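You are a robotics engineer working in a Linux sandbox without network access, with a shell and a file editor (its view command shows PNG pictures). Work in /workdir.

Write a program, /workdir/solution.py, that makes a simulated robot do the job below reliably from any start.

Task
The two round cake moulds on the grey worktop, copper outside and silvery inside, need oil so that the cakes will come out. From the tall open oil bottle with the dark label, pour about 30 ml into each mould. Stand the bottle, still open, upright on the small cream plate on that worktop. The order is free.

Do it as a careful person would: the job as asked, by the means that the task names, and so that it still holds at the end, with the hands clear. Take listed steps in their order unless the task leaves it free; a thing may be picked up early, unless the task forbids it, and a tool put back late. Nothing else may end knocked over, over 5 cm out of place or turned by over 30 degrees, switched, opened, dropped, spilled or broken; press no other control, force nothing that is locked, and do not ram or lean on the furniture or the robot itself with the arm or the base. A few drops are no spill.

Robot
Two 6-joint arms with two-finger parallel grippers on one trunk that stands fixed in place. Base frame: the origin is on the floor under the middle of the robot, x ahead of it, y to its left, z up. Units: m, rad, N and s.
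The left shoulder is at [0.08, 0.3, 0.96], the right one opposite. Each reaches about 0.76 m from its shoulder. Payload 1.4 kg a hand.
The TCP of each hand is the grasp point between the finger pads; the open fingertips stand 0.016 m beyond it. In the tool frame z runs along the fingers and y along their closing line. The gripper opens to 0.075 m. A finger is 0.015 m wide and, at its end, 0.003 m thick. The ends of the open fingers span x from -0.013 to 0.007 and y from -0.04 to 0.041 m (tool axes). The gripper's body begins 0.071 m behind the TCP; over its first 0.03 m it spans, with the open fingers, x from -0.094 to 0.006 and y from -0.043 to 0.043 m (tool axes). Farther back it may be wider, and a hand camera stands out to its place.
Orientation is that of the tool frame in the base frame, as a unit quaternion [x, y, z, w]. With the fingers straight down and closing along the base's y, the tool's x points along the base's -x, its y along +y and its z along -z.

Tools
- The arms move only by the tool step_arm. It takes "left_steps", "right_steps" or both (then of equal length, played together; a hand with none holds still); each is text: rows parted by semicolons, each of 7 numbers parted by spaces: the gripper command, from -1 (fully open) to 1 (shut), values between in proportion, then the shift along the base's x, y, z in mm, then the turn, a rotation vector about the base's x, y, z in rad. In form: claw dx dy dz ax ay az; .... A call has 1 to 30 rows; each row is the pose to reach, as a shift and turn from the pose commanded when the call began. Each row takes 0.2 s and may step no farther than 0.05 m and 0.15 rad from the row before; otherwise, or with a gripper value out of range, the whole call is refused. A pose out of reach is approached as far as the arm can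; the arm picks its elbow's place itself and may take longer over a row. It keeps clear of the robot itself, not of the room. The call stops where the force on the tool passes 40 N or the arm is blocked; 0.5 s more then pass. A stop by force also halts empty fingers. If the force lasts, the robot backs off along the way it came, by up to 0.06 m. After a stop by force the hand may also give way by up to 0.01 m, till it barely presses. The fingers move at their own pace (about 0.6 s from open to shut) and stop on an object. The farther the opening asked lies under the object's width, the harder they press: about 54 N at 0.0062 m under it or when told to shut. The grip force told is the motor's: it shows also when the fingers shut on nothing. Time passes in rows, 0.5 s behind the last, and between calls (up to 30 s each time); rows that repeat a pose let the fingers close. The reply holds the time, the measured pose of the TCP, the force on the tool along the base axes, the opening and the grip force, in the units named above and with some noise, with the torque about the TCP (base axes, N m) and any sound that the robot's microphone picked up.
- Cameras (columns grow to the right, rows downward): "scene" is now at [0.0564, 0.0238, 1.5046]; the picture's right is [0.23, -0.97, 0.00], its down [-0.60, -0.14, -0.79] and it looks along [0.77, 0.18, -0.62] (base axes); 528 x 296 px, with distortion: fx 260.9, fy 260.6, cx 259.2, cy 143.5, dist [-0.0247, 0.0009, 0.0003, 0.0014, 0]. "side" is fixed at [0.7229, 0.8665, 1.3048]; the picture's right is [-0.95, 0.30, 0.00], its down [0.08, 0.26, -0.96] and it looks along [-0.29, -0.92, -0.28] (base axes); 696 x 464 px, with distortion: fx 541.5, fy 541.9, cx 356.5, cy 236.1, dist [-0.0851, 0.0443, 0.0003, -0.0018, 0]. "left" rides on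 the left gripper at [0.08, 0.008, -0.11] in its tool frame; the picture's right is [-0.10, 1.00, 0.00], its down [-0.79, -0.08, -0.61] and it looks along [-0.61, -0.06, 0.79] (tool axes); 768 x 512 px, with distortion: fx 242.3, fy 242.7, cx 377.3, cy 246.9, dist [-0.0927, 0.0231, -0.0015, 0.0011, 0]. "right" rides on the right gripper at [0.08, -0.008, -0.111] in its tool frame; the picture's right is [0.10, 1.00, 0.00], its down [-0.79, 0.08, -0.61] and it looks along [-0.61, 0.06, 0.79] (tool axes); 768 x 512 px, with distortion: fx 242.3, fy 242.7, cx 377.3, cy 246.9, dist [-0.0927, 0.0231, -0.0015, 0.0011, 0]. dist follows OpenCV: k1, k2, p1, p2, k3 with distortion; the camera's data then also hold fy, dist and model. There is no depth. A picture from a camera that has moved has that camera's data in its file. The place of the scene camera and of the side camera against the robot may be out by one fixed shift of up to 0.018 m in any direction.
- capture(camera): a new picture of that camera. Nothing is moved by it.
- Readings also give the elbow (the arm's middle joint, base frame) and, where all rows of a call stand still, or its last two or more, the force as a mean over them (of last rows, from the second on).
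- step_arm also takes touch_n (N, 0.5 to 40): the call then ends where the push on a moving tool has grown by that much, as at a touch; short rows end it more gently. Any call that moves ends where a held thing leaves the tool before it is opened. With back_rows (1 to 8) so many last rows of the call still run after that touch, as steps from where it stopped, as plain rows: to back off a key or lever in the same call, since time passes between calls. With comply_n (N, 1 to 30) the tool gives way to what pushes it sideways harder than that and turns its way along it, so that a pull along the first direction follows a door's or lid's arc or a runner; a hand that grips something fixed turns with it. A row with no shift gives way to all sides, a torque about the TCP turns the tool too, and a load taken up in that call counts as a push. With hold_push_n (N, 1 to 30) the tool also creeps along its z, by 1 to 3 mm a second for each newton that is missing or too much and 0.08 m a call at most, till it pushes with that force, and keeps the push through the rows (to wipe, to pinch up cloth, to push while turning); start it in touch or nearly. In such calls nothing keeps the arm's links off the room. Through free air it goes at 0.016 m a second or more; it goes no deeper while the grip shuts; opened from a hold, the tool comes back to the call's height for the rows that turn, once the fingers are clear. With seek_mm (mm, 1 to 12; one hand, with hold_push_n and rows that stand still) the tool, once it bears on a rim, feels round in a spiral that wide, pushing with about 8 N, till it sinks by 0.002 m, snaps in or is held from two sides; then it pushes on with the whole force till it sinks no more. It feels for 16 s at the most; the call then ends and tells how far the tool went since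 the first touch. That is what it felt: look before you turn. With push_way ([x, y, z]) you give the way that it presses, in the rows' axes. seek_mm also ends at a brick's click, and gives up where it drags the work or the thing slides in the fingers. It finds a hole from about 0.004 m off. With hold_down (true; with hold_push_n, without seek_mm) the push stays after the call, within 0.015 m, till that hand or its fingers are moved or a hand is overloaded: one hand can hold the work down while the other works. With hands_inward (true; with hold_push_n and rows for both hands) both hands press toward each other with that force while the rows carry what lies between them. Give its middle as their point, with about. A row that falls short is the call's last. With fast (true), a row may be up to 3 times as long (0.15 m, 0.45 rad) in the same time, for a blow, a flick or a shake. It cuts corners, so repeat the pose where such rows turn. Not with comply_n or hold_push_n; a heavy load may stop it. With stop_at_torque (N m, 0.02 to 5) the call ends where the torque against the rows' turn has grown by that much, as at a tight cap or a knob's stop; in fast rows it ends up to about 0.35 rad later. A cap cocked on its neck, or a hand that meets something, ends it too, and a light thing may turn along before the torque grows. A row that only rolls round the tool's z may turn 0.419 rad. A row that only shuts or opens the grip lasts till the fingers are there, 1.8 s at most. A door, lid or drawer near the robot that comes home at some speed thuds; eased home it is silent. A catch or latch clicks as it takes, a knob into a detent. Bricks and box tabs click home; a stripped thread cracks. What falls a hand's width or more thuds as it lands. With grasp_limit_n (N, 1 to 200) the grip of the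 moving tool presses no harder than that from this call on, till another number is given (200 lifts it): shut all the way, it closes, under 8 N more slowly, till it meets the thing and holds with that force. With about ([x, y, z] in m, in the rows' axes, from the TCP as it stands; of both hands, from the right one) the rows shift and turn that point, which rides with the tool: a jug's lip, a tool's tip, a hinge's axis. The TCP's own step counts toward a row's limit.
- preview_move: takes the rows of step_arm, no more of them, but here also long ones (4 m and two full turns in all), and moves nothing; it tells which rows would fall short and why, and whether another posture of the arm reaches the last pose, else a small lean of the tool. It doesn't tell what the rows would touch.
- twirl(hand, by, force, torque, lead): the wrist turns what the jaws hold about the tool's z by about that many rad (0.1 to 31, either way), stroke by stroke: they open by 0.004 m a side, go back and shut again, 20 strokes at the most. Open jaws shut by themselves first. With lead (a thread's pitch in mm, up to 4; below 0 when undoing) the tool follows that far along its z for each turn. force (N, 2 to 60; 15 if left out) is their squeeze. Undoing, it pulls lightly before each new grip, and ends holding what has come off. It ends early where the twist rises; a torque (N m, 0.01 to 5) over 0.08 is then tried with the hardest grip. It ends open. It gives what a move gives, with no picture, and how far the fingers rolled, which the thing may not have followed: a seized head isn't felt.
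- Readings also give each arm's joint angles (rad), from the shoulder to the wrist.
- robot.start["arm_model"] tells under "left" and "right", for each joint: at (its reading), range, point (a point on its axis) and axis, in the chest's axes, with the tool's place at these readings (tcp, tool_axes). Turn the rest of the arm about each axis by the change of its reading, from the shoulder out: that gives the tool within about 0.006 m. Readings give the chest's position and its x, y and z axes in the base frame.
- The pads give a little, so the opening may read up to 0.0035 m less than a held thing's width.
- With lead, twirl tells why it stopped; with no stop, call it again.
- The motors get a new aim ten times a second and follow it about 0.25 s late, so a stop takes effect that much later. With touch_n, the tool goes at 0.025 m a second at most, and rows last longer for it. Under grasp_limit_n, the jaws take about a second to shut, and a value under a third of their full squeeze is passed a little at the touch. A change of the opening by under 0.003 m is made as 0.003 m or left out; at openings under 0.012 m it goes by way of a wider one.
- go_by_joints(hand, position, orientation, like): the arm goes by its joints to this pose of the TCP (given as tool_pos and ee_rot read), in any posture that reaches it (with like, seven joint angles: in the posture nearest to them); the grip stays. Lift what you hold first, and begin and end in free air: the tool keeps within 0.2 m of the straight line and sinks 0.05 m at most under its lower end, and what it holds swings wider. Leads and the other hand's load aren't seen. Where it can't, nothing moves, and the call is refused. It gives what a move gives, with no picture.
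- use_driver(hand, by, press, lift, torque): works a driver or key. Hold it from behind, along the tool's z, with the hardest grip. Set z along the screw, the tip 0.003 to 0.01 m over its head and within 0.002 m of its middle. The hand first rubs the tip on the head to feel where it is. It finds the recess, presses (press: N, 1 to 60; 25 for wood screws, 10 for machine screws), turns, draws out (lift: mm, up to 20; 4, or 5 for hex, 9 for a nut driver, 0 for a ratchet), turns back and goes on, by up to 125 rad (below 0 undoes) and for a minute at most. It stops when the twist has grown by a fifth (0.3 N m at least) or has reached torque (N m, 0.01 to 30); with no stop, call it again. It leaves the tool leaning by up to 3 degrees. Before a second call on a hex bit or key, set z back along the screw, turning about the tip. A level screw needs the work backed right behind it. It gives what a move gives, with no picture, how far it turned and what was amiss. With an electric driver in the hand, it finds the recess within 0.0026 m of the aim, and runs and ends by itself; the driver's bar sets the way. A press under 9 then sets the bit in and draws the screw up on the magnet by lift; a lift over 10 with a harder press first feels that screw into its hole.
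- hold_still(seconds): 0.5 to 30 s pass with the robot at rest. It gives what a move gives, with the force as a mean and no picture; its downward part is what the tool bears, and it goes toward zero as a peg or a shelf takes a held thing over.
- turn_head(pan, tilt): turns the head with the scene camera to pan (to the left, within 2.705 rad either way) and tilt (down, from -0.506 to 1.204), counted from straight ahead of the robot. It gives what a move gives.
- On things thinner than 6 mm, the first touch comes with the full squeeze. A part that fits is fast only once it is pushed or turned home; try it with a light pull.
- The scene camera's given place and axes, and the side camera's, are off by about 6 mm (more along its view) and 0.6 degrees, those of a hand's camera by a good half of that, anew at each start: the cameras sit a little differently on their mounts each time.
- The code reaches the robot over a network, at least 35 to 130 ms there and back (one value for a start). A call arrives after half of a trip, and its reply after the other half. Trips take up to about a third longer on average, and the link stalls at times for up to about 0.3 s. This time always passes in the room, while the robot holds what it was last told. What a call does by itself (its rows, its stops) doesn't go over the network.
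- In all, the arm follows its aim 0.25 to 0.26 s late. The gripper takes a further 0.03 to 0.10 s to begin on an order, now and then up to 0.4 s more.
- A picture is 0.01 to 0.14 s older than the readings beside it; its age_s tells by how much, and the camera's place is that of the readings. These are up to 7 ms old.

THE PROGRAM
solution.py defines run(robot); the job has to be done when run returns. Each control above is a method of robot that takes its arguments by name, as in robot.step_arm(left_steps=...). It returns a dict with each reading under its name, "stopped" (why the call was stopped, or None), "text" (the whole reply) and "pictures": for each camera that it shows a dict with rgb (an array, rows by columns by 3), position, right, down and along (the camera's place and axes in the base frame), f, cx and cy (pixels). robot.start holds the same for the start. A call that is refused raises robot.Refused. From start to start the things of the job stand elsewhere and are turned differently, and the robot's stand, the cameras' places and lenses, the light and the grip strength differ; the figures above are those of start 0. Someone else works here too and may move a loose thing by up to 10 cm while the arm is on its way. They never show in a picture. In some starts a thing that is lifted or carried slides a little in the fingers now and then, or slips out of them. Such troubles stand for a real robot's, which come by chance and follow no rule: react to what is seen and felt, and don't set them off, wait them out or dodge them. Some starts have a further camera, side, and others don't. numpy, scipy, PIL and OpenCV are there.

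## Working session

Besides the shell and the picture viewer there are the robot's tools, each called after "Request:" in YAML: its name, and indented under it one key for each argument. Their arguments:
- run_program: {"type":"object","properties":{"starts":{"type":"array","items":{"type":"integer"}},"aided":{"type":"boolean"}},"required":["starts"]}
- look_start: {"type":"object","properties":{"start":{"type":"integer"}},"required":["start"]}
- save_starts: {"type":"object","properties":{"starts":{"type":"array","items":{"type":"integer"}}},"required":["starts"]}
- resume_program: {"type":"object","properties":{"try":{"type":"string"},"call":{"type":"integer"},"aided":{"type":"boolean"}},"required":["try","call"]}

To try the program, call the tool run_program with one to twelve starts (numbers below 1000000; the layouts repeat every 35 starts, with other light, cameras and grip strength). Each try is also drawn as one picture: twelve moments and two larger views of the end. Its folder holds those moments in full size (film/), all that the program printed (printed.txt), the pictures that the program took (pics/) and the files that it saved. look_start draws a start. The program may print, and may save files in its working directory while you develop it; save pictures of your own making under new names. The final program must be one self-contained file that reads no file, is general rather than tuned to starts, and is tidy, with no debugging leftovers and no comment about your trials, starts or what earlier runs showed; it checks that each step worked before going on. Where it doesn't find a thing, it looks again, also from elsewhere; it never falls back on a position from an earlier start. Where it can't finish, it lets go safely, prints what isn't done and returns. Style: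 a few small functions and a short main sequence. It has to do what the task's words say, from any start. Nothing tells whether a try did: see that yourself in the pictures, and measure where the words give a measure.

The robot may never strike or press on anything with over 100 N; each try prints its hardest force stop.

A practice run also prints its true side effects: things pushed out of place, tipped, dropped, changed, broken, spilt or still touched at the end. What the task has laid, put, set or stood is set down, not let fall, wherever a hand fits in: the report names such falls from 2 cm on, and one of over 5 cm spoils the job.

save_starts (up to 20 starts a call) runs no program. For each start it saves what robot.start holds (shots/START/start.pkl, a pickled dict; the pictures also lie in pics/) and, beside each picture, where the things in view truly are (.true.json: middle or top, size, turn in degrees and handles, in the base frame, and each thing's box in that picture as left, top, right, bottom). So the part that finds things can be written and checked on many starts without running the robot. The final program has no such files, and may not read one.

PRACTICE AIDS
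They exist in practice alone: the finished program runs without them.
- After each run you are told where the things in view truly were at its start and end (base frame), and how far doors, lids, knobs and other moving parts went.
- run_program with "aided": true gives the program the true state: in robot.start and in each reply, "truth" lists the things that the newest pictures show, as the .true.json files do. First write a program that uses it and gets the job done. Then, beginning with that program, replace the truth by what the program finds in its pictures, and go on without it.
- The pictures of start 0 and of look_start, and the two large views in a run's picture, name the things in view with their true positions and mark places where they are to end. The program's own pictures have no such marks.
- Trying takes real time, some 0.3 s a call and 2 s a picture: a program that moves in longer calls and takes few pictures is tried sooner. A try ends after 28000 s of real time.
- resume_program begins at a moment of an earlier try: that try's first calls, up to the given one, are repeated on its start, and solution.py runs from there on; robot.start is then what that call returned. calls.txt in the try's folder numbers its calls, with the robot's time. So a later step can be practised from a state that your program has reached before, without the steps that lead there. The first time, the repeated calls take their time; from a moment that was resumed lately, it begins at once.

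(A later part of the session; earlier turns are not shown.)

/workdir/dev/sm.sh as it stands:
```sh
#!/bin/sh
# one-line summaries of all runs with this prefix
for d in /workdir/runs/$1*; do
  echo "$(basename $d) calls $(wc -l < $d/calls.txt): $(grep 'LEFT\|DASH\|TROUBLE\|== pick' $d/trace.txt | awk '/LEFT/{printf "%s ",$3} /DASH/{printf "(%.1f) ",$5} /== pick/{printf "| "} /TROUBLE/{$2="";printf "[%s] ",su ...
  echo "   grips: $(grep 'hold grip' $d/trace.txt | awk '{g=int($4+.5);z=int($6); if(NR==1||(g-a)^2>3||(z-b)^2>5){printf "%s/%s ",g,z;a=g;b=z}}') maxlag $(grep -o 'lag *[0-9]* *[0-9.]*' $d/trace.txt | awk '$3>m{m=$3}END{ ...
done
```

Request:
run_program:
  starts: [1001,1013,1027,1044,1052,1066,1075,1089,1093,1104]

```text
start 1001: the program ran to its end; ended at 274 s after 134 calls; force stops 0; side effects: none; picture: runs/020_start1001/film.png
truly, at the start (base frame, m): oil bottle middle [0.685, -0.136, 1.059], turned -176.0 degrees; copper cake mould middle [0.69, 0.18, 0.931], turned -90.0 degrees; copper cake mould middle [0.67, 0.0, 0.931], turned -90.0 degrees; dessert plate middle [0.666, -0.316, 0.901], turned -34.0 degrees; lid middle [0.6, -0.12, 0.898], turned -90.0 degrees; hob four zone key middle [0.604, 0.54, 0.896], slid to -0.0 (shut 0.0, open 0.002); oven temperature dial middle [0.579, 0.55, 0.764], turned to 0.0 degrees (shut 0.0, open 260.0); hob three zone key middle [0.604, 0.58, 0.896], slid to -0.0 (shut 0.0, open 0.002); hob two zone key middle [0.604, 0.62, 0.896], slid to -0.0 (shut 0.0, open 0.002); utensil drawer middle [0.756, -0.211, 0.753], slid to 0.0 (shut 0.0, open 0.359); cutlery drawer middle [0.756, 0.192, 0.753], slid to 0.0 (shut 0.0, open 0.359); hob one zone key middle [0.604, 0.66, 0.896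], slid to -0.0 (shut 0.0, open 0.002)
truly, at the end (base frame, m): oil bottle middle [0.668, -0.312, 1.064], turned 161.0 degrees; copper cake mould middle [0.69, 0.18, 0.931], turned -90.0 degrees; copper cake mould middle [0.67, 0.0, 0.931], turned -90.0 degrees; dessert plate middle [0.666, -0.316, 0.901], turned -34.0 degrees; hob four zone key middle [0.604, 0.54, 0.896], slid to -0.0 (shut 0.0, open 0.002); hob three zone key middle [0.604, 0.58, 0.896], slid to -0.0 (shut 0.0, open 0.002); hob two zone key middle [0.604, 0.62, 0.896], slid to -0.0 (shut 0.0, open 0.002); oven temperature dial middle [0.579, 0.55, 0.764], turned to 0.0 degrees (shut 0.0, open 260.0); hob one zone key middle [0.604, 0.66, 0.896], slid to -0.0 (shut 0.0, open 0.002); lid middle [0.6, -0.12, 0.898], turned -90.0 degrees
truly, parts that move: hob four zone key slides from 0 (shut) to 2 (open) mm: -0 at the start, -0 to -0 on the way, -0 at the end; oven temperature dial turns from 0 (shut) to 260 (open) degrees: 0 at the start, 0 to 0 on the way, 0 at the end; hob three zone key slides from 0 (shut) to 2 (open) mm: -0 at the start, -0 to -0 on the way, -0 at the end; hob two zone key slides from 0 (shut) to 2 (open) mm: -0 at the start, -0 to -0 on the way, -0 at the end; utensil drawer slides from 0 (shut) to 359 (open) mm: 0 at the start, 0 to 0 on the way, 0 at the end; cutlery drawer slides from 0 (shut) to 359 (open) mm: 0 at the start, 0 to 0 on the way, 0 at the end; hob one zone key slides from 0 (shut) to 2 (open) mm: -0 at the start, -0 to -0 on the way, -0 at the end; lamp button slides from 0 (shut) to 4 (open) mm: -0 at the start, -0 to -0 on the way, -0 at the end
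Trouble: the bottle has slid in the fingers.
Done. The moulds got 31.8 and 31.2 ml.

start 1013: the program ran to its end; ended at 201 s after 107 calls; force stops 0; side effects: none; picture: runs/020_start1013/film.png
truly, at the start (base frame, m): oil bottle middle [0.663, -0.136, 1.059], turned 96.0 degrees; copper cake mould middle [0.59, 0.18, 0.931], turned -90.0 degrees; copper cake mould middle [0.57, 0.0, 0.931], turned -90.0 degrees; dessert plate middle [0.571, -0.306, 0.901], turned -154.0 degrees; lid middle [0.5, -0.12, 0.898], turned -90.0 degrees; hob four zone key middle [0.504, 0.54, 0.896], slid to -0.0 (shut 0.0, open 0.002); oven temperature dial middle [0.479, 0.55, 0.764], turned to 0.0 degrees (shut 0.0, open 260.0); hob three zone key middle [0.504, 0.58, 0.896], slid to -0.0 (shut 0.0, open 0.002); utensil drawer middle [0.656, -0.211, 0.753], slid to 0.0 (shut 0.0, open 0.359); cutlery drawer middle [0.656, 0.192, 0.753], slid to 0.0 (shut 0.0, open 0.359); lamp button middle [0.765, 0.175, 0.908], slid to -0.0 (shut 0.0, open 0.004); tea towel middle [0.696, -0.407, 1.126], its own corners [[0.659, -0.453, 0.891], [0.601, -0.453, 0.951], [0.693, -0.403, 1.495], [0.661, -0.341, 1.111]], 8% lying open; kitchen roll middle [0.75, -0.065, 1.002], turned -90.0 degrees; battery table lamp middle [0.809, 0.175, 1.036], turned -90.0 degrees
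truly, at the end (base frame, m): oil bottle middle [0.561, -0.315, 1.064], turned 75.0 degrees; copper cake mould middle [0.59, 0.18, 0.931], turned -90.0 degrees; copper cake mould middle [0.57, 0.0, 0.931], turned -90.0 degrees; dessert plate middle [0.571, -0.306, 0.901], turned -154.0 degrees; hob four zone key middle [0.504, 0.54, 0.896], slid to -0.0 (shut 0.0, open 0.002); hob three zone key middle [0.504, 0.58, 0.896], slid to -0.0 (shut 0.0, open 0.002); oven temperature dial middle [0.479, 0.55, 0.764], turned to 0.0 degrees (shut 0.0, open 260.0); tea towel middle [0.696, -0.407, 1.126], its own corners [[0.659, -0.453, 0.891], [0.601, -0.453, 0.951], [0.693, -0.403, 1.495], [0.661, -0.341, 1.111]], 8% lying open; lid middle [0.5, -0.12, 0.898], turned -90.0 degrees
truly, parts that move: hob four zone key slides from 0 (shut) to 2 (open) mm: -0 at the start, -0 to -0 on the way, -0 at the end; oven temperature dial turns from 0 (shut) to 260 (open) degrees: 0 at the start, 0 to 0 on the way, 0 at the end; hob three zone key slides from 0 (shut) to 2 (open) mm: -0 at the start, -0 to -0 on the way, -0 at the end; utensil drawer slides from 0 (shut) to 359 (open) mm: 0 at the start, 0 to 0 on the way, 0 at the end; cutlery drawer slides from 0 (shut) to 359 (open) mm: 0 at the start, 0 to 0 on the way, 0 at the end; lamp button slides from 0 (shut) to 4 (open) mm: -0 at the start, -0 to -0 on the way, -0 at the end
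Done. The moulds got 30.0 and 30.4 ml.

start 1027: the program ran to its end; ended at 195 s after 102 calls; force stops 0; side effects: none; picture: runs/020_start1027/film.png
truly, at the start (base frame, m): oil bottle middle [0.63, -0.04, 1.059], turned -90.0 degrees; copper cake mould middle [0.59, 0.28, 0.931], turned -90.0 degrees; copper cake mould middle [0.605, 0.091, 0.931], turned -177.0 degrees; dessert plate middle [0.559, -0.213, 0.901], turned 143.0 degrees; cutlery drawer middle [0.656, 0.292, 0.753], slid to 0.0 (shut 0.0, open 0.359); lid middle [0.5, -0.02, 0.898], turned -90.0 degrees; utensil drawer middle [0.656, -0.111, 0.753], slid to 0.0 (shut 0.0, open 0.359); hob four zone key middle [0.504, 0.64, 0.896], slid to -0.0 (shut 0.0, open 0.002); lamp button middle [0.765, 0.275, 0.908], slid to -0.0 (shut 0.0, open 0.004); oven temperature dial middle [0.479, 0.65, 0.764], turned to 0.0 degrees (shut 0.0, open 260.0); tea towel middle [0.696, -0.307, 1.126], its own corners [[0.659, -0.353, 0.891], [0.601, -0.353, 0.951], [0.693, -0.303, 1.495], [0.661, -0.241, 1.111]], 8% lying open; battery table lamp middle [0.809, 0.275, 1.036], turned -90.0 degrees
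truly, at the end (base frame, m): oil bottle middle [0.557, -0.21, 1.064], turned -98.0 degrees; copper cake mould middle [0.59, 0.28, 0.931], turned -90.0 degrees; copper cake mould middle [0.605, 0.091, 0.931], turned -177.0 degrees; dessert plate middle [0.559, -0.213, 0.901], turned 143.0 degrees; hob four zone key middle [0.504, 0.64, 0.896], slid to -0.0 (shut 0.0, open 0.002); oven temperature dial middle [0.479, 0.65, 0.764], turned to 0.0 degrees (shut 0.0, open 260.0); tea towel middle [0.696, -0.307, 1.126], its own corners [[0.659, -0.353, 0.891], [0.601, -0.353, 0.951], [0.693, -0.303, 1.495], [0.661, -0.241, 1.111]], 8% lying open
truly, parts that move: cutlery drawer slides from 0 (shut) to 359 (open) mm: 0 at the start, 0 to 0 on the way, 0 at the end; utensil drawer slides from 0 (shut) to 359 (open) mm: 0 at the start, 0 to 0 on the way, 0 at the end; hob four zone key slides from 0 (shut) to 2 (open) mm: -0 at the start, -0 to -0 on the way, -0 at the end; lamp button slides from 0 (shut) to 4 (open) mm: -0 at the start, -0 to -0 on the way, -0 at the end; oven temperature dial turns from 0 (shut) to 260 (open) degrees: 0 at the start, 0 to 0 on the way, 0 at the end
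Done. The moulds got 29.9 and 28.5 ml.

start 1044: the program ran to its end; ended at 179 s after 96 calls; force stops 0; side effects: none; picture: runs/020_start1044/film.png
truly, at the start (base frame, m): oil bottle middle [0.71, -0.204, 1.059], turned 104.0 degrees; copper cake mould middle [0.59, 0.18, 0.931], turned -90.0 degrees; copper cake mould middle [0.57, 0.0, 0.931], turned -90.0 degrees; dessert plate middle [0.554, -0.325, 0.901], turned -8.0 degrees; lid middle [0.5, -0.12, 0.898], turned -90.0 degrees; hob four zone key middle [0.504, 0.54, 0.896], slid to -0.0 (shut 0.0, open 0.002); oven temperature dial middle [0.479, 0.55, 0.764], turned to 0.0 degrees (shut 0.0, open 260.0); utensil drawer middle [0.656, -0.211, 0.753], slid to 0.0 (shut 0.0, open 0.359); hob three zone key middle [0.504, 0.58, 0.896], slid to -0.0 (shut 0.0, open 0.002); cutlery drawer middle [0.656, 0.192, 0.753], slid to 0.0 (shut 0.0, open 0.359); hob two zone key middle [0.504, 0.62, 0.896], slid to -0.0 (shut 0.0, open 0.002); lamp button middle [0.765, 0.175, 0.908], slid to -0.0 (shut 0.0, open 0.004); tea towel middle [0.696, -0.407, 1.126], its own corners [[0.659, -0.453, 0.891], [0.601, -0.453, 0.951], [0.693, -0.403, 1.495], [0.661, -0.341, 1.111]], 8% lying open; kitchen roll middle [0.75, -0.065, 1.002], turned -90.0 degrees; battery table lamp middle [0.809, 0.175, 1.036], turned -90.0 degrees
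truly, at the end (base frame, m): oil bottle middle [0.551, -0.327, 1.064], turned 96.0 degrees; copper cake mould middle [0.59, 0.18, 0.931], turned -90.0 degrees; copper cake mould middle [0.57, 0.0, 0.931], turned -90.0 degrees; dessert plate middle [0.554, -0.325, 0.901], turned -8.0 degrees; hob four zone key middle [0.504, 0.54, 0.896], slid to -0.0 (shut 0.0, open 0.002); hob three zone key middle [0.504, 0.58, 0.896], slid to -0.0 (shut 0.0, open 0.002); hob two zone key middle [0.504, 0.62, 0.896], slid to -0.0 (shut 0.0, open 0.002); oven temperature dial middle [0.479, 0.55, 0.764], turned to 0.0 degrees (shut 0.0, open 260.0); tea towel middle [0.696, -0.407, 1.126], its own corners [[0.659, -0.453, 0.891], [0.601, -0.453, 0.951], [0.693, -0.403, 1.495], [0.661, -0.341, 1.111]], 8% lying open; lid middle [0.5, -0.12, 0.898], turned -90.0 degrees
truly, parts that move: hob four zone key slides from 0 (shut) to 2 (open) mm: -0 at the start, -0 to -0 on the way, -0 at the end; oven temperature dial turns from 0 (shut) to 260 (open) degrees: 0 at the start, 0 to 0 on the way, 0 at the end; utensil drawer slides from 0 (shut) to 359 (open) mm: 0 at the start, 0 to 0 on the way, 0 at the end; hob three zone key slides from 0 (shut) to 2 (open) mm: -0 at the start, -0 to -0 on the way, -0 at the end; cutlery drawer slides from 0 (shut) to 359 (open) mm: 0 at the start, 0 to 0 on the way, 0 at the end; hob two zone key slides from 0 (shut) to 2 (open) mm: -0 at the start, -0 to -0 on the way, -0 at the end; lamp button slides from 0 (shut) to 4 (open) mm: -0 at the start, -0 to -0 on the way, -0 at the end
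Done. The moulds got 29.9 and 28.9 ml.

start 1052: the program ran to its end; ended at 186 s after 96 calls; force stops 0; side effects: none; picture: runs/020_start1052/film.png
truly, at the start (base frame, m): oil bottle middle [0.59, -0.189, 1.059], turned -58.0 degrees; copper cake mould middle [0.59, 0.13, 0.931], turned -90.0 degrees; copper cake mould middle [0.57, -0.05, 0.931], turned -90.0 degrees; dessert plate middle [0.566, -0.364, 0.901], turned 114.0 degrees; lid middle [0.5, -0.17, 0.898], turned -90.0 degrees; hob four zone key middle [0.504, 0.49, 0.896], slid to -0.0 (shut 0.0, open 0.002); oven temperature dial middle [0.479, 0.5, 0.764], turned to 0.0 degrees (shut 0.0, open 260.0); hob three zone key middle [0.504, 0.53, 0.896], slid to -0.0 (shut 0.0, open 0.002); hob two zone key middle [0.504, 0.57, 0.896], slid to -0.0 (shut 0.0, open 0.002); utensil drawer middle [0.656, -0.261, 0.753], slid to 0.0 (shut 0.0, open 0.359); hob one zone key middle [0.504, 0.61, 0.896], slid to -0.0 (shut 0.0, open 0.002); cutlery drawer middle [0.656, 0.142, 0.753], slid to 0.0 (shut 0.0, open 0.359); lamp button middle [0.765, 0.125, 0.908], slid to -0.0 (shut 0.0, open 0.004); tea towel middle [0.696, -0.457, 1.126], its own corners [[0.659, -0.503, 0.891], [0.601, -0.503, 0.951], [0.693, -0.453, 1.495], [0.661, -0.391, 1.111]], 8% lying open; kitchen roll middle [0.75, -0.115, 1.002], turned -90.0 degrees; bottle stopper middle [0.825, -0.2, 0.909], turned -90.0 degrees
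truly, at the end (base frame, m): oil bottle middle [0.564, -0.362, 1.064], turned -78.0 degrees; copper cake mould middle [0.59, 0.13, 0.931], turned -90.0 degrees; copper cake mould middle [0.57, -0.05, 0.931], turned -90.0 degrees; dessert plate middle [0.566, -0.364, 0.901], turned 114.0 degrees; hob four zone key middle [0.504, 0.49, 0.896], slid to -0.0 (shut 0.0, open 0.002); hob three zone key middle [0.504, 0.53, 0.896], slid to -0.0 (shut 0.0, open 0.002); hob two zone key middle [0.504, 0.57, 0.896], slid to -0.0 (shut 0.0, open 0.002); hob one zone key middle [0.504, 0.61, 0.896], slid to -0.0 (shut 0.0, open 0.002); oven temperature dial middle [0.479, 0.5, 0.764], turned to 0.0 degrees (shut 0.0, open 260.0); lid middle [0.5, -0.17, 0.898], turned -90.0 degrees; tea towel middle [0.696, -0.457, 1.126], its own corners [[0.659, -0.503, 0.891], [0.601, -0.503, 0.951], [0.693, -0.453, 1.495], [0.661, -0.391, 1.111]], 8% lying open
truly, parts that move: hob four zone key slides from 0 (shut) to 2 (open) mm: -0 at the start, -0 to -0 on the way, -0 at the end; oven temperature dial turns from 0 (shut) to 260 (open) degrees: 0 at the start, 0 to 0 on the way, 0 at the end; hob three zone key slides from 0 (shut) to 2 (open) mm: -0 at the start, -0 to -0 on the way, -0 at the end; hob two zone key slides from 0 (shut) to 2 (open) mm: -0 at the start, -0 to -0 on the way, -0 at the end; utensil drawer slides from 0 (shut) to 359 (open) mm: 0 at the start, 0 to 0 on the way, 0 at the end; hob one zone key slides from 0 (shut) to 2 (open) mm: -0 at the start, -0 to -0 on the way, -0 at the end; cutlery drawer slides from 0 (shut) to 359 (open) mm: 0 at the start, 0 to 0 on the way, 0 at the end; lamp button slides from 0 (shut) to 4 (open) mm: -0 at the start, -0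 to -0 on the way, -0 at the end
Done. The moulds got 29.3 and 28.0 ml.

start 1066: the program ran to its end; ended at 193 s after 104 calls; force stops 0; side effects: none; picture: runs/020_start1066/film.png
truly, at the start (base frame, m): oil bottle middle [0.707, -0.197, 1.059], turned -95.0 degrees; copper cake mould middle [0.702, 0.134, 0.931], turned -178.0 degrees; copper cake mould middle [0.628, -0.043, 0.931], turned -179.0 degrees; dessert plate middle [0.655, -0.372, 0.901], turned 143.0 degrees; lid middle [0.6, -0.17, 0.898], turned -90.0 degrees; hob four zone key middle [0.604, 0.49, 0.896], slid to -0.0 (shut 0.0, open 0.002); oven temperature dial middle [0.579, 0.5, 0.764], turned to 0.0 degrees (shut 0.0, open 260.0); hob three zone key middle [0.604, 0.53, 0.896], slid to -0.0 (shut 0.0, open 0.002); hob two zone key middle [0.604, 0.57, 0.896], slid to -0.0 (shut 0.0, open 0.002); hob one zone key middle [0.604, 0.61, 0.896], slid to -0.0 (shut 0.0, open 0.002); utensil drawer middle [0.756, -0.261, 0.753], slid to 0.0 (shut 0.0, open 0.359); cutlery drawer middle [0.756, 0.142, 0.753], slid to 0.0 (shut 0.0, open 0.359)
truly, at the end (base frame, m): oil bottle middle [0.653, -0.373, 1.064], turned -109.0 degrees; copper cake mould middle [0.702, 0.134, 0.931], turned -178.0 degrees; copper cake mould middle [0.628, -0.043, 0.931], turned -179.0 degrees; dessert plate middle [0.655, -0.372, 0.901], turned 143.0 degrees; hob four zone key middle [0.604, 0.49, 0.896], slid to -0.0 (shut 0.0, open 0.002); hob three zone key middle [0.604, 0.53, 0.896], slid to -0.0 (shut 0.0, open 0.002); hob two zone key middle [0.604, 0.57, 0.896], slid to -0.0 (shut 0.0, open 0.002); oven temperature dial middle [0.579, 0.5, 0.764], turned to 0.0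 degrees (shut 0.0, open 260.0); hob one zone key middle [0.604, 0.61, 0.896], slid to -0.0 (shut 0.0, open 0.002); lid middle [0.6, -0.17, 0.898], turned -90.0 degrees
truly, parts that move: hob four zone key slides from 0 (shut) to 2 (open) mm: -0 at the start, -0 to -0 on the way, -0 at the end; oven temperature dial turns from 0 (shut) to 260 (open) degrees: 0 at the start, 0 to 0 on the way, 0 at the end; hob three zone key slides from 0 (shut) to 2 (open) mm: -0 at the start, -0 to -0 on the way, -0 at the end; hob two zone key slides from 0 (shut) to 2 (open) mm: -0 at the start, -0 to -0 on the way, -0 at the end; hob one zone key slides from 0 (shut) to 2 (open) mm: -0 at the start, -0 to -0 on the way, -0 at the end; utensil drawer slides from 0 (shut) to 359 (open) mm: 0 at the start, 0 to 0 on the way, 0 at the end; cutlery drawer slides from 0 (shut) to 359 (open) mm: 0 at the start, 0 to 0 on the way, 0 at the end; lamp button slides from 0 (shut) to 4 (open) mm: -0 at the start, -0 to -0 on the way, -0 at the end
Done. The moulds got 30.6 and 28.9 ml.

start 1075: the program ran to its end; ended at 253 s after 119 calls; force stops 0; side effects: oil bottle broken; spilled 119 ml or g; something was spilt; picture: runs/020_start1075/film.png
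truly, at the start (base frame, m): oil bottle middle [0.583, -0.208, 1.059], turned 178.0 degrees; copper cake mould middle [0.59, 0.13, 0.931], turned -90.0 degrees; copper cake mould middle [0.57, -0.05, 0.931], turned -90.0 degrees; dessert plate middle [0.545, -0.368, 0.901], turned 160.0 degrees; lid middle [0.5, -0.17, 0.898], turned -90.0 degrees; hob four zone key middle [0.504, 0.49, 0.896], slid to -0.0 (shut 0.0, open 0.002); oven temperature dial middle [0.479, 0.5, 0.764], turned to 0.0 degrees (shut 0.0, open 260.0); hob three zone key middle [0.504, 0.53, 0.896], slid to -0.0 (shut 0.0, open 0.002); utensil drawer middle [0.656, -0.261, 0.753], slid to 0.0 (shut 0.0, open 0.359); hob two zone key middle [0.504, 0.57, 0.896], slid to -0.0 (shut 0.0, open 0.002); cutlery drawer middle [0.656, 0.142, 0.753], slid to 0.0 (shut 0.0, open 0.359); hob one zone key middle [0.504, 0.61, 0.896], slid to -0.0 (shut 0.0, open 0.002); lamp button middle [0.765, 0.125, 0.908], slid to -0.0 (shut 0.0, open 0.004); tea towel middle [0.696, -0.457, 1.126], its own corners [[0.659, -0.503, 0.891], [0.601, -0.503, 0.951], [0.693, -0.453, 1.495], [0.661, -0.391, 1.111]], 8% lying open; kitchen roll middle [0.75, -0.115, 1.002], turned -90.0 degrees; bottle stopper middle [0.825, -0.2, 0.909], turned -90.0 degrees
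truly, at the end (base frame, m): oil bottle middle [8.205, -2.065, -59.999], turned 68.0 degrees; copper cake mould middle [0.59, 0.13, 0.931], turned -90.0 degrees; copper cake mould middle [0.57, -0.05, 0.931], turned -90.0 degrees; dessert plate middle [0.544, -0.368, 0.901], turned 160.0 degrees; hob four zone key middle [0.504, 0.49, 0.896], slid to -0.0 (shut 0.0, open 0.002); hob three zone key middle [0.504, 0.53, 0.896], slid to -0.0 (shut 0.0, open 0.002); hob two zone key middle [0.504, 0.57, 0.896], slid to -0.0 (shut 0.0, open 0.002); hob one zone key middle [0.504, 0.61, 0.896], slid to -0.0 (shut 0.0, open 0.002); oven temperature dial middle [0.479, 0.5, 0.764], turned to 0.0 degrees (shut 0.0, open 260.0); lid middle [0.5, -0.17, 0.898], turned -90.0 degrees; tea towel middle [0.696, -0.457, 1.126], its own corners [[0.659, -0.503, 0.891], [0.601, -0.503, 0.951], [0.693, -0.453, 1.495], [0.661, -0.391, 1.111]], 8% lying open
truly, parts that move: hob four zone key slides from 0 (shut) to 2 (open) mm: -0 at the start, -0 to -0 on the way, -0 at the end; oven temperature dial turns from 0 (shut) to 260 (open) degrees: 0 at the start, 0 to 0 on the way, 0 at the end; hob three zone key slides from 0 (shut) to 2 (open) mm: -0 at the start, -0 to -0 on the way, -0 at the end; utensil drawer slides from 0 (shut) to 359 (open) mm: 0 at the start, 0 to 0 on the way, 0 at the end; hob two zone key slides from 0 (shut) to 2 (open) mm: -0 at the start, -0 to -0 on the way, -0 at the end; cutlery drawer slides from 0 (shut) to 359 (open) mm: 0 at the start, 0 to 0 on the way, 0 at the end; hob one zone key slides from 0 (shut) to 2 (open) mm: -0 at the start, -0 to -0 on the way, -0 at the end; lamp button slides from 0 (shut) to 4 (open) mm: -0 at the start, -0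 to -0 on the way, -0 at the end
Trouble: the bottle has slid in the fingers.
Trouble: the bottle has slipped from the fingers.
Trouble: the bottle isn't where it was.
Trouble: the bottle wasn't found.
Trouble: the bottle wasn't found.
Trouble: the bottle wasn't found.
Trouble: the bottle wasn't found.
Trouble: the bottle wasn't found.
Trouble: the bottle wasn't found.
Trouble: the bottle wasn't found.
Not done: a mould has only 0 ml; a mould has only 0 ml; the bottle isn't on the plate.

start 1089: the program ran to its end; ended at 190 s after 101 calls; force stops 0; side effects: none; picture: runs/020_start1089/film.png
truly, at the start (base frame, m): oil bottle middle [0.63, -0.09, 1.059], turned -90.0 degrees; copper cake mould middle [0.59, 0.23, 0.931], turned -90.0 degrees; copper cake mould middle [0.57, 0.05, 0.931], turned -90.0 degrees; dessert plate middle [0.523, -0.251, 0.901], turned -90.0 degrees; cutlery drawer middle [0.656, 0.242, 0.753], slid to 0.0 (shut 0.0, open 0.359); lid middle [0.5, -0.07, 0.898], turned -90.0 degrees; hob four zone key middle [0.504, 0.59, 0.896], slid to -0.0 (shut 0.0, open 0.002); oven temperature dial middle [0.479, 0.6, 0.764], turned to 0.0 degrees (shut 0.0, open 260.0); lamp button middle [0.765, 0.225, 0.908], slid to -0.0 (shut 0.0, open 0.004); utensil drawer middle [0.656, -0.161, 0.753], slid to 0.0 (shut 0.0, open 0.359); battery table lamp middle [0.809, 0.225, 1.036], turned -90.0 degrees
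truly, at the end (base frame, m): oil bottle middle [0.514, -0.254, 1.064], turned -102.0 degrees; copper cake mould middle [0.59, 0.23, 0.931], turned -90.0 degrees; copper cake mould middle [0.57, 0.05, 0.931], turned -90.0 degrees; dessert plate middle [0.523, -0.251, 0.901], turned -90.0 degrees; hob four zone key middle [0.504, 0.59, 0.896], slid to -0.0 (shut 0.0, open 0.002); oven temperature dial middle [0.479, 0.6, 0.764], turned to 0.0 degrees (shut 0.0, open 260.0); tea towel middle [0.696, -0.357, 1.126], its own corners [[0.659, -0.403, 0.891], [0.601, -0.403, 0.951], [0.693, -0.353, 1.495], [0.661, -0.291, 1.111]], 8% lying open; lid middle [0.5, -0.07, 0.898], turned -90.0 degrees
truly, parts that move: cutlery drawer slides from 0 (shut) to 359 (open) mm: 0 at the start, 0 to 0 on the way, 0 at the end; hob four zone key slides from 0 (shut) to 2 (open) mm: -0 at the start, -0 to -0 on the way, -0 at the end; oven temperature dial turns from 0 (shut) to 260 (open) degrees: 0 at the start, 0 to 0 on the way, 0 at the end; lamp button slides from 0 (shut) to 4 (open) mm: -0 at the start, -0 to -0 on the way, -0 at the end; utensil drawer slides from 0 (shut) to 359 (open) mm: 0 at the start, 0 to 0 on the way, 0 at the end
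Done. The moulds got 28.8 and 28.9 ml.

start 1093: the program ran to its end; ended at 203 s after 116 calls; force stops 0; side effects: none; picture: runs/020_start1093/film.png
truly, at the start (base frame, m): oil bottle middle [0.758, -0.189, 1.059], turned -42.0 degrees; copper cake mould middle [0.64, 0.18, 0.931], turned -90.0 degrees; copper cake mould middle [0.62, 0.0, 0.931], turned -90.0 degrees; dessert plate middle [0.6, -0.273, 0.901], turned -5.0 degrees; lid middle [0.55, -0.12, 0.898], turned -90.0 degrees; hob four zone key middle [0.554, 0.54, 0.896], slid to -0.0 (shut 0.0, open 0.002); oven temperature dial middle [0.529, 0.55, 0.764], turned to 0.0 degrees (shut 0.0, open 260.0); hob three zone key middle [0.554, 0.58, 0.896], slid to -0.0 (shut 0.0, open 0.002); utensil drawer middle [0.706, -0.211, 0.753], slid to 0.0 (shut 0.0, open 0.359); cutlery drawer middle [0.706, 0.192, 0.753], slid to 0.0 (shut 0.0, open 0.359); hob two zone key middle [0.554, 0.62, 0.896], slid to -0.0 (shut 0.0, open 0.002); hob one zone key middle [0.554, 0.66, 0.896], slid to -0.0 (shut 0.0, open 0.002); tea towel middle [0.746, -0.407, 1.126], its own corners [[0.709, -0.453, 0.891], [0.651, -0.453, 0.951], [0.743, -0.403, 1.495], [0.711, -0.341, 1.111]], 8% lying open
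truly, at the end (base frame, m): oil bottle middle [0.591, -0.282, 1.064], turned -45.0 degrees; copper cake mould middle [0.64, 0.18, 0.931], turned -90.0 degrees; copper cake mould middle [0.62, 0.0, 0.931], turned -90.0 degrees; dessert plate middle [0.6, -0.273, 0.901], turned -5.0 degrees; hob four zone key middle [0.554, 0.54, 0.896], slid to -0.0 (shut 0.0, open 0.002); hob three zone key middle [0.554, 0.58, 0.896], slid to -0.0 (shut 0.0, open 0.002); hob two zone key middle [0.554, 0.62, 0.896], slid to -0.0 (shut 0.0, open 0.002); oven temperature dial middle [0.529, 0.55, 0.764], turned to 0.0 degrees (shut 0.0, open 260.0); hob one zone key middle [0.554, 0.66, 0.896], slid to -0.0 (shut 0.0, open 0.002); lid middle [0.55, -0.12, 0.898], turned -90.0 degrees; tea towel middle [0.746, -0.407, 1.126], its own corners [[0.709, -0.453, 0.891], [0.651, -0.453, 0.951], [0.743, -0.403, 1.495], [0.711, -0.341, 1.111]], 8% lying open
truly, parts that move: hob four zone key slides from 0 (shut) to 2 (open) mm: -0 at the start, -0 to -0 on the way, -0 at the end; oven temperature dial turns from 0 (shut) to 260 (open) degrees: 0 at the start, 0 to 0 on the way, 0 at the end; hob three zone key slides from 0 (shut) to 2 (open) mm: -0 at the start, -0 to -0 on the way, -0 at the end; utensil drawer slides from 0 (shut) to 359 (open) mm: 0 at the start, 0 to 0 on the way, 0 at the end; cutlery drawer slides from 0 (shut) to 359 (open) mm: 0 at the start, 0 to 0 on the way, 0 at the end; hob two zone key slides from 0 (shut) to 2 (open) mm: -0 at the start, -0 to -0 on the way, -0 at the end; hob one zone key slides from 0 (shut) to 2 (open) mm: -0 at the start, -0 to -0 on the way, -0 at the end; lamp button slides from 0 (shut) to 4 (open) mm: -0 at the start, -0 to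 -0 on the way, -0 at the end
Done. The moulds got 28.4 and 31.4 ml.

start 1104: the program ran to its end; ended at 191 s after 99 calls; force stops 0; side effects: none; picture: runs/020_start1104/film.png
truly, at the start (base frame, m): oil bottle middle [0.698, -0.084, 1.059], turned 81.0 degrees; copper cake mould middle [0.596, 0.289, 0.931], turned -90.0 degrees; copper cake mould middle [0.549, 0.096, 0.931], turned -177.0 degrees; dessert plate middle [0.526, -0.205, 0.901], turned 86.0 degrees; cutlery drawer middle [0.656, 0.292, 0.753], slid to 0.0 (shut 0.0, open 0.359); lid middle [0.5, -0.02, 0.898], turned -90.0 degrees; utensil drawer middle [0.656, -0.111, 0.753], slid to 0.0 (shut 0.0, open 0.359); lamp button middle [0.765, 0.275, 0.908], slid to -0.0 (shut 0.0, open 0.004); oven temperature dial middle [0.479, 0.65, 0.764], turned to 0.0 degrees (shut 0.0, open 260.0); tea towel middle [0.696, -0.307, 1.126], its own corners [[0.659, -0.353, 0.891], [0.601, -0.353, 0.951], [0.693, -0.303, 1.495], [0.661, -0.241, 1.111]], 8% lying open; battery table lamp middle [0.809, 0.275, 1.036], turned -90.0 degrees
truly, at the end (base frame, m): oil bottle middle [0.521, -0.208, 1.064], turned 75.0 degrees; copper cake mould middle [0.596, 0.289, 0.931], turned -90.0 degrees; copper cake mould middle [0.549, 0.096, 0.931], turned -177.0 degrees; dessert plate middle [0.526, -0.205, 0.901], turned 86.0 degrees; oven temperature dial middle [0.479, 0.65, 0.764], turned to 0.0 degrees (shut 0.0, open 260.0); tea towel middle [0.696, -0.307, 1.126], its own corners [[0.659, -0.353, 0.891], [0.601, -0.353, 0.951], [0.693, -0.303, 1.495], [0.661, -0.241, 1.111]], 8% lying open
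truly, parts that move: cutlery drawer slides from 0 (shut) to 359 (open) mm: 0 at the start, 0 to 0 on the way, 0 at the end; utensil drawer slides from 0 (shut) to 359 (open) mm: 0 at the start, 0 to 0 on the way, 0 at the end; lamp button slides from 0 (shut) to 4 (open) mm: -0 at the start, -0 to -0 on the way, -0 at the end; oven temperature dial turns from 0 (shut) to 260 (open) degrees: 0 at the start, 0 to 0 on the way, 0 at the end
Done. The moulds got 28.4 and 29.7 ml.
```

```bash
cd /workdir; sh dev/sm.sh 020; python dev/mg.py 020 | sed 's/merr \[nan nan\]//'
```

```text
020_start1001 calls 134: | [60.8  the bottle has slid in the fingers] | 153.8 (94.7) 144.9 (95.7) 132.9 (95.7) 127.1 (95.2) 121.9 121.7 (97.1) 105.3 (97.5) 90.5 
   grips: 121/-2 124/-3 125/-9 126/-13  maxlag 9.7
020_start1013 calls 107: | 147.4 (95.1) 135.4 (95.9) 117.4 117.7 (96.5) 106.7 (97.4) 95.4 (97.1) 92.2 (97.3) 87.3 
   grips: 123/-9 126/-9 125/-6 126/-9 125/-6 126/-9 126/-12 128/-15 129/-19  maxlag 9.2
020_start1027 calls 102: | 123.3 (96.6) 107.0 (97.0) 98.2 (96.4) 93.4 92.2 (98.3) 73.4 (98.3) 63.7 
   grips: 121/-3 120/-6  maxlag 8.3
020_start1044 calls 96: | 144.4 (95.3) 131.8 (96.1) 124.6 (96.5) 114.5 114.8 (97.6) 99.5 (98.2) 85.9 
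   grips: 121/-7 122/-1  maxlag 8.8
020_start1052 calls 96: | 138.6 (95.6) 124.3 (96.4) 109.2 109.1 (97.1) 96.3 (97.9) 86.3 (97.6) 81.1 
   grips: 121/-2 128/-8  maxlag 9.1
020_start1066 calls 104: | 157.5 (94.5) 151.3 (95.7) 132.9 (94.8) 126.8 127.2 (96.4) 116.4 (97.3) 103.2 (96.7) 98.3 
   grips: 122/-2 120/-1 119/-4 121/-3 120/-9 124/-10 127/-10  maxlag 9.3
020_start1075 calls 119: | [58.9  the bottle has slid in the fingers] | [133.2  the bottle has slipped from the fingers] | [141.7  the bottle isn't where it was] | [160.3  the bottle wasn't found] | [174.3  the bottle wasn't found] | [188.5  the bottle wasn't found] | [203.2  the bottle wasn't found] | [217.2  the bottle wasn't found] | [232.4  the bottle wasn't found] | [246.8  the bottle wasn't found] 
   grips:  maxlag 8.7
020_start1089 calls 101: | 119.3 (96.8) 104.1 (97.4) 90.5 91.5 (98.1) 72.7 (98.1) 67.9 (98.3) 62.6 
   grips: 125/0 123/1 126/0 128/-3  maxlag 8.5
020_start1093 calls 116: | 143.6 (95.3) 132.6 (96.2) 120.2 (95.7) 115.2 114.7 (97.5) 96.6 (97.6) 90.2 (97.4) 83.2 
   grips: 120/-10 121/-2  maxlag 9.1
020_start1104 calls 99: | 132.6 (96.0) 118.2 (96.7) 105.6 (95.4) 104.2 104.4 (98.0) 87.7 (98.3) 74.6 
   grips: 123/0 123/-3  maxlag 8.6
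0_1001 b 0.40 p 0.92 m 0.70 hand 0.83 0.55 0.58 | m 0.70 p 0.51  st 0.33 lab 0.11 oil 0.16 extra 0
0_1013 b 0.47 p 0.92 m 0.84 hand 0.91 0.57 0.56 | m 0.80 p 0.47  st 0.33 lab 0.60 oil 0.22 extra 0
0_1027 b 0.52 p 0.95 m 0.90 hand 0.88 0.56 0.62 | m 0.61 p 0.51  st 0.72 lab 0.66 oil 0.20 extra 1
0_1044 b 0.45 p 0.94 m 0.90 hand 0.87 0.67 0.48 | m 0.81 p 0.48  st 0.49 lab 0.56 oil 0.31 extra 0
0_1052 b 0.51 p 0.95 m 0.86 hand 0.92 0.66 0.5 | m 0.87 p 0.45  st 0.58 lab 0.54 oil 0.13 extra 0
0_1066 b 0.53 p 0.83 m 0.78 hand 0.8 0.6 0.44 | m 0.69 p 0.45  st 0.67 lab 0.48 oil 0.16 extra 0
numpy/_core/fromnumeric.py:3860: RuntimeWarning: Mean of empty slice.
  return _methods._mean(a, axis=axis, dtype=dtype,
numpy/_core/_methods.py:144: RuntimeWarning: invalid value encountered in scalar divide
  ret = ret.dtype.type(ret / rcount)
Traceback (most recent call last):
  File "/workdir/dev/mg.py", line 11, in <module>
    print(os.path.basename(d)[2:].replace('start',''),'b',f(sc(sv,'bottle')),'p',f(sc(sv,'plate')[:1]),'m',f(sc(sv,'mould')[:1]),'hand',*[x[0] for x in sc(sv,'plate')[1:]+sc(sv,'mould')[1:]],'| m',f(sc(rest,'mould')),'p',f(sc(rest,'plate')),'merr',np.mean(e('mould'),0).round(0),'st %.2f lab %.2f oil %.2f extra %d'%(min(st),min(lab),min(a for a,b in oil),len(oil)-2*nl))
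                                                                                                                                                                                                                                                                                                                                              ~~~^^^^^^^^^^^^^^^^^^
ValueError: min() iterable argument is empty
```

```bash
cd /workdir; sed -n '/== pick_up/,$p' runs/020_start1075/trace.txt | cut -c1-175 | sed 's/e \[nan nan\]//; s/e\[nan nan\]//' | head -64
```

```text
  20.0 == pick_up
  23.6 c12 move r 0 0.378 -0.226 1.031 err [ 0.6 -0.  -1.1] [-0.3  0.2 -0.1] dq [ 0.1  0.4 -0.1 -0.1  0.2 -0.2] lag  6  1.0 op 75.0
  23.6 c13 look pic 5 bias [-0.5 -0.6  1.2] 
  23.6    standing  z 0.8920 phi 260 sc 0.88
  32.4 c14 move r 0 0.456 -0.220 1.024 err [0.8 0.5 0.4] [-0.1 -0.1  0.2] dq [-0.   0.2 -0.2 -0.1 -0.2 -0.1] lag  7  1.1 op 75.0
  32.4 c15 look pic 6 bias [-0.3 -0.8  1.2] 
  32.4    standing  z 0.8905 phi 260 sc 0.95
  40.3 c16 move r 0 0.524 -0.212 1.015 err [-1.8  0.5  2.5] [ 0.1 -0.1  0.2] dq [ 0.1 -0.7  0.1  0.4 -0.1  0.1] lag  9  1.2 op 75.0
  40.3 c17 look pic 7 bias [-0.4 -0.7  1.1] 
  40.3    standing  z 0.8897 phi 260 sc 0.57
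  49.2 c18 move r 0 0.532 -0.211 1.013 err [0.6 0.3 0.6] [ 0.1 -0.1  0.1] dq [-0.   0.1 -0.1 -0.1 -0.1  0. ] lag 10  1.3 op 75.0
  51.5 c19 move r 0 0.585 -0.206 1.012 err [-0.6 -1.4 -2.4] [-0.1  0.4 -0.2] dq [-0.1  0.   0.2  0.2  0.1  0. ] lag  7  0.9 op 75.0
  58.9 c21 move r 1 0.496 -0.216 1.130 err [ 0.8 -2.1 -5.4] [-0.   0.8 -0.3] dq [-0.3  0.3  0.3  0.2 -0.1  0.1] lag 43  8.2 op 56.7
  58.9 c22 look pic 8 bias [-0.1 -0.7  1.3] 
  58.9    label -0.0813 0.14/0.06
  58.9 TROUBLE the bottle has slid in the fingers
  58.9 == recover
  58.9 == stand_on_plate
  63.3 c23 move r 1 0.462 -0.465 1.204 err [ 0.3  1.2 -3.5] [-0.1  0.3  0.1] dq [ 0.2 -0.1  0.6 -0.2  0.1 -0.3] lag 39  7.7 op 56.7
  63.3    search pic 9 plate_score 0.544 -0.360  0.92
  63.3 == set_down
  66.7 c25 move r 1 0.555 -0.360 1.132 err [-0.6  1.7 -1. ] [0.5 0.1 0.2] dq [ 0.1 -0.1  0.2  0.1 -0.2  0.4] lag 48  8.7 op 52.5
  66.7 c26 look pic 10 bias [ 0.  -0.8  1.8] 
  68.5 c27 move r 1 0.555 -0.360 1.117 err [ 1.4 -1.3  9.3] [-0.5 -1.7 -0.2] dq [-0.  -0.2 -0.3 -1.2  0.2 -0.2] lag 38  6.9 op 52.5
  69.9 c28 move r 1 0.555 -0.360 1.117 err [ 1.3 -1.5  9.3] [-0.3 -1.7 -0.2] dq [-0.1 -0.2 -0.3 -1.2  0.2 -0.1] lag 31  5.7 op 52.5
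  71.3 c29 move r 1 0.555 -0.360 1.117 err [ 1.4 -0.9  9.3] [-0.6 -1.7 -0. ] dq [-0.  -0.2 -0.3 -1.2  0.  -0.3] lag 25  4.4 op 52.5
  72.8 c30 move r 1 0.555 -0.360 1.117 err [ 1.4 -0.8  9.3] [-0.5 -1.7 -0.1] dq [-0.  -0.2 -0.3 -1.2  0.  -0.2] lag 18  3.3 op 52.5
  74.6 c31 move r 1 0.555 -0.360 1.100 err [ 2.4 -0.8 23.5] [-0.5 -4.3 -0. ] dq [-0.1 -0.7 -0.5 -3.1 -0.1  0.2] lag  3  0.8 op 52.3
  77.3 c32 move r 0 0.555 -0.360 1.123 err [ 0.2 -0.7  1.5] [ 0.  -0.1 -0.2] dq [-0.  -0.  -0.2  0.1  0.2  0.1] lag  9  1.1 op 52.1
  77.3 c33 look pic 11 bias [-0.2 -0.7  1.7] 
  77.3 == let_go
  84.3 c35 move r 0 0.405 -0.353 1.141 err [ 1.   0.2 -0.9] [ 0.3 -0.  -0.2] dq [ 0.2  0.2  0.1 -0.3  0.3  0.3] lag  6  1.0 op 75.0
  86.4 c36 move r 0 0.384 -0.352 1.031 err [-0.5 -0.6 -2. ] [ 0.1  0.4 -0.1] dq [-0.1  0.1  0.1  0.3 -0.   0. ] lag  4  0.5 op 75.0
  86.4 c37 look pic 12 bias [-0.5 -0.7  1.9] 
  86.4    standing  z 0.8956 phi 255 sc 0.66
  94.9 c38 move r 0 0.330 -0.400 1.100 err [ 1.3 -2.1  1.7] [-0.5 -0.1 -0.1] dq [ 0.   0.3 -0.6 -0.   0.3 -0.2] lag  5  1.1 op 75.0
  94.9    search pic 13 plate_score 0.543 -0.358  0.57
  94.9 == pick_up
  97.7 c40 move r 0 0.347 -0.352 1.037 err [-1.8  1.3 -3.3] [0.3 0.1 0.2] dq [-0.1 -0.6  0.7  0.1 -0.4  0.2] lag  4  0.7 op 75.0
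  97.7 c41 look pic 14 bias [-0.4 -0.6  1.9] 
  97.7    standing  z 0.8969 phi 255 sc 0.64
 106.1 c42 move r 0 0.426 -0.359 1.029 err [ 0.4  1.  -0.6] [ 0.1 -0.1 -0.1] dq [ 0.4  0.1  0.2 -0.4  0.5  0.2] lag  5  0.8 op 75.0
 106.1 c43 look pic 15 bias [-0.3 -0.7  1.7] 
 106.1    standing  z 0.8954 phi 255 sc 0.53
 115.4 c44 move r 0 0.497 -0.366 1.020 err [-0.6 -0.7  0.5] [-0.2 -0.1  0.2] dq [-0.2 -0.1  0.1 -0.1 -0.4 -0.2] lag  6  0.9 op 75.0
 115.4 c45 look pic 16 bias [-0.3 -0.7  1.8] 
 115.4    standing  z 0.8939 phi 255 sc 0.34
 123.4 c46 move r 0 0.505 -0.367 1.017 err [-0.2  0.3  1.4] [-0.1 -0.2 -0.1] dq [ 0.1 -0.2 -0.   0.   0.3  0. ] lag  7  1.0 op 75.0
 125.7 c47 move r 0 0.558 -0.372 1.016 err [ 1.1  0.1 -0.2] [-0.1 -0.1  0.2] dq [-0.   0.3 -0.1 -0.2 -0.2 -0.1] lag  8  1.1 op 75.0
 133.2 c49 move r 1 0.470 -0.363 1.130 err [ 2.2  2.1 33.5] [-0.6 -5.8  0.5] dq [ 0.1 -1.  -1.5 -3.4 -0.4  0.5] lag 16  2.5 op 21.2
 133.2 c50 look pic 17 bias [-0.5 -0.7  1.7] 
 133.2 TROUBLE the bottle has slipped from the fingers
 133.2 == recover
 133.2 == let_go
 139.2 c52 move r 0 0.341 -0.351 1.172 err [-0.3 -1.2 -1.8] [0.  0.4 0.1] dq [-0.6  0.1  0.1  0.2 -0.7 -0.1] lag  4  0.7 op 75.0
 139.2 == pick_up
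 141.7 c53 move r 0 0.346 -0.351 1.035 err [ 0.5 -1.7 -1.3] [ 0.1  0.4 -0.1] dq [-0.5  0.5 -0.2  0.  -0.4 -0.1] lag  4  0.6 op 75.0
 141.7 c54 look pic 18 bias [-0.6 -0.6  1.9] 
 141.7    standing  z 0.8742 phi 290 sc 0.05
 141.7 TROUBLE the bottle isn't where it was
 141.7 == recover
 141.7 == let_go
 152.0 c56 move r 0 0.340 -0.353 1.049 err [-0.6  0.6  2.3] [-0.  -0.2  0.1] dq [ 0.1 -0.3 -0.3  0.3  0.   0.1] lag  7  1.0 op 75.0
 152.0 == pick_up
```

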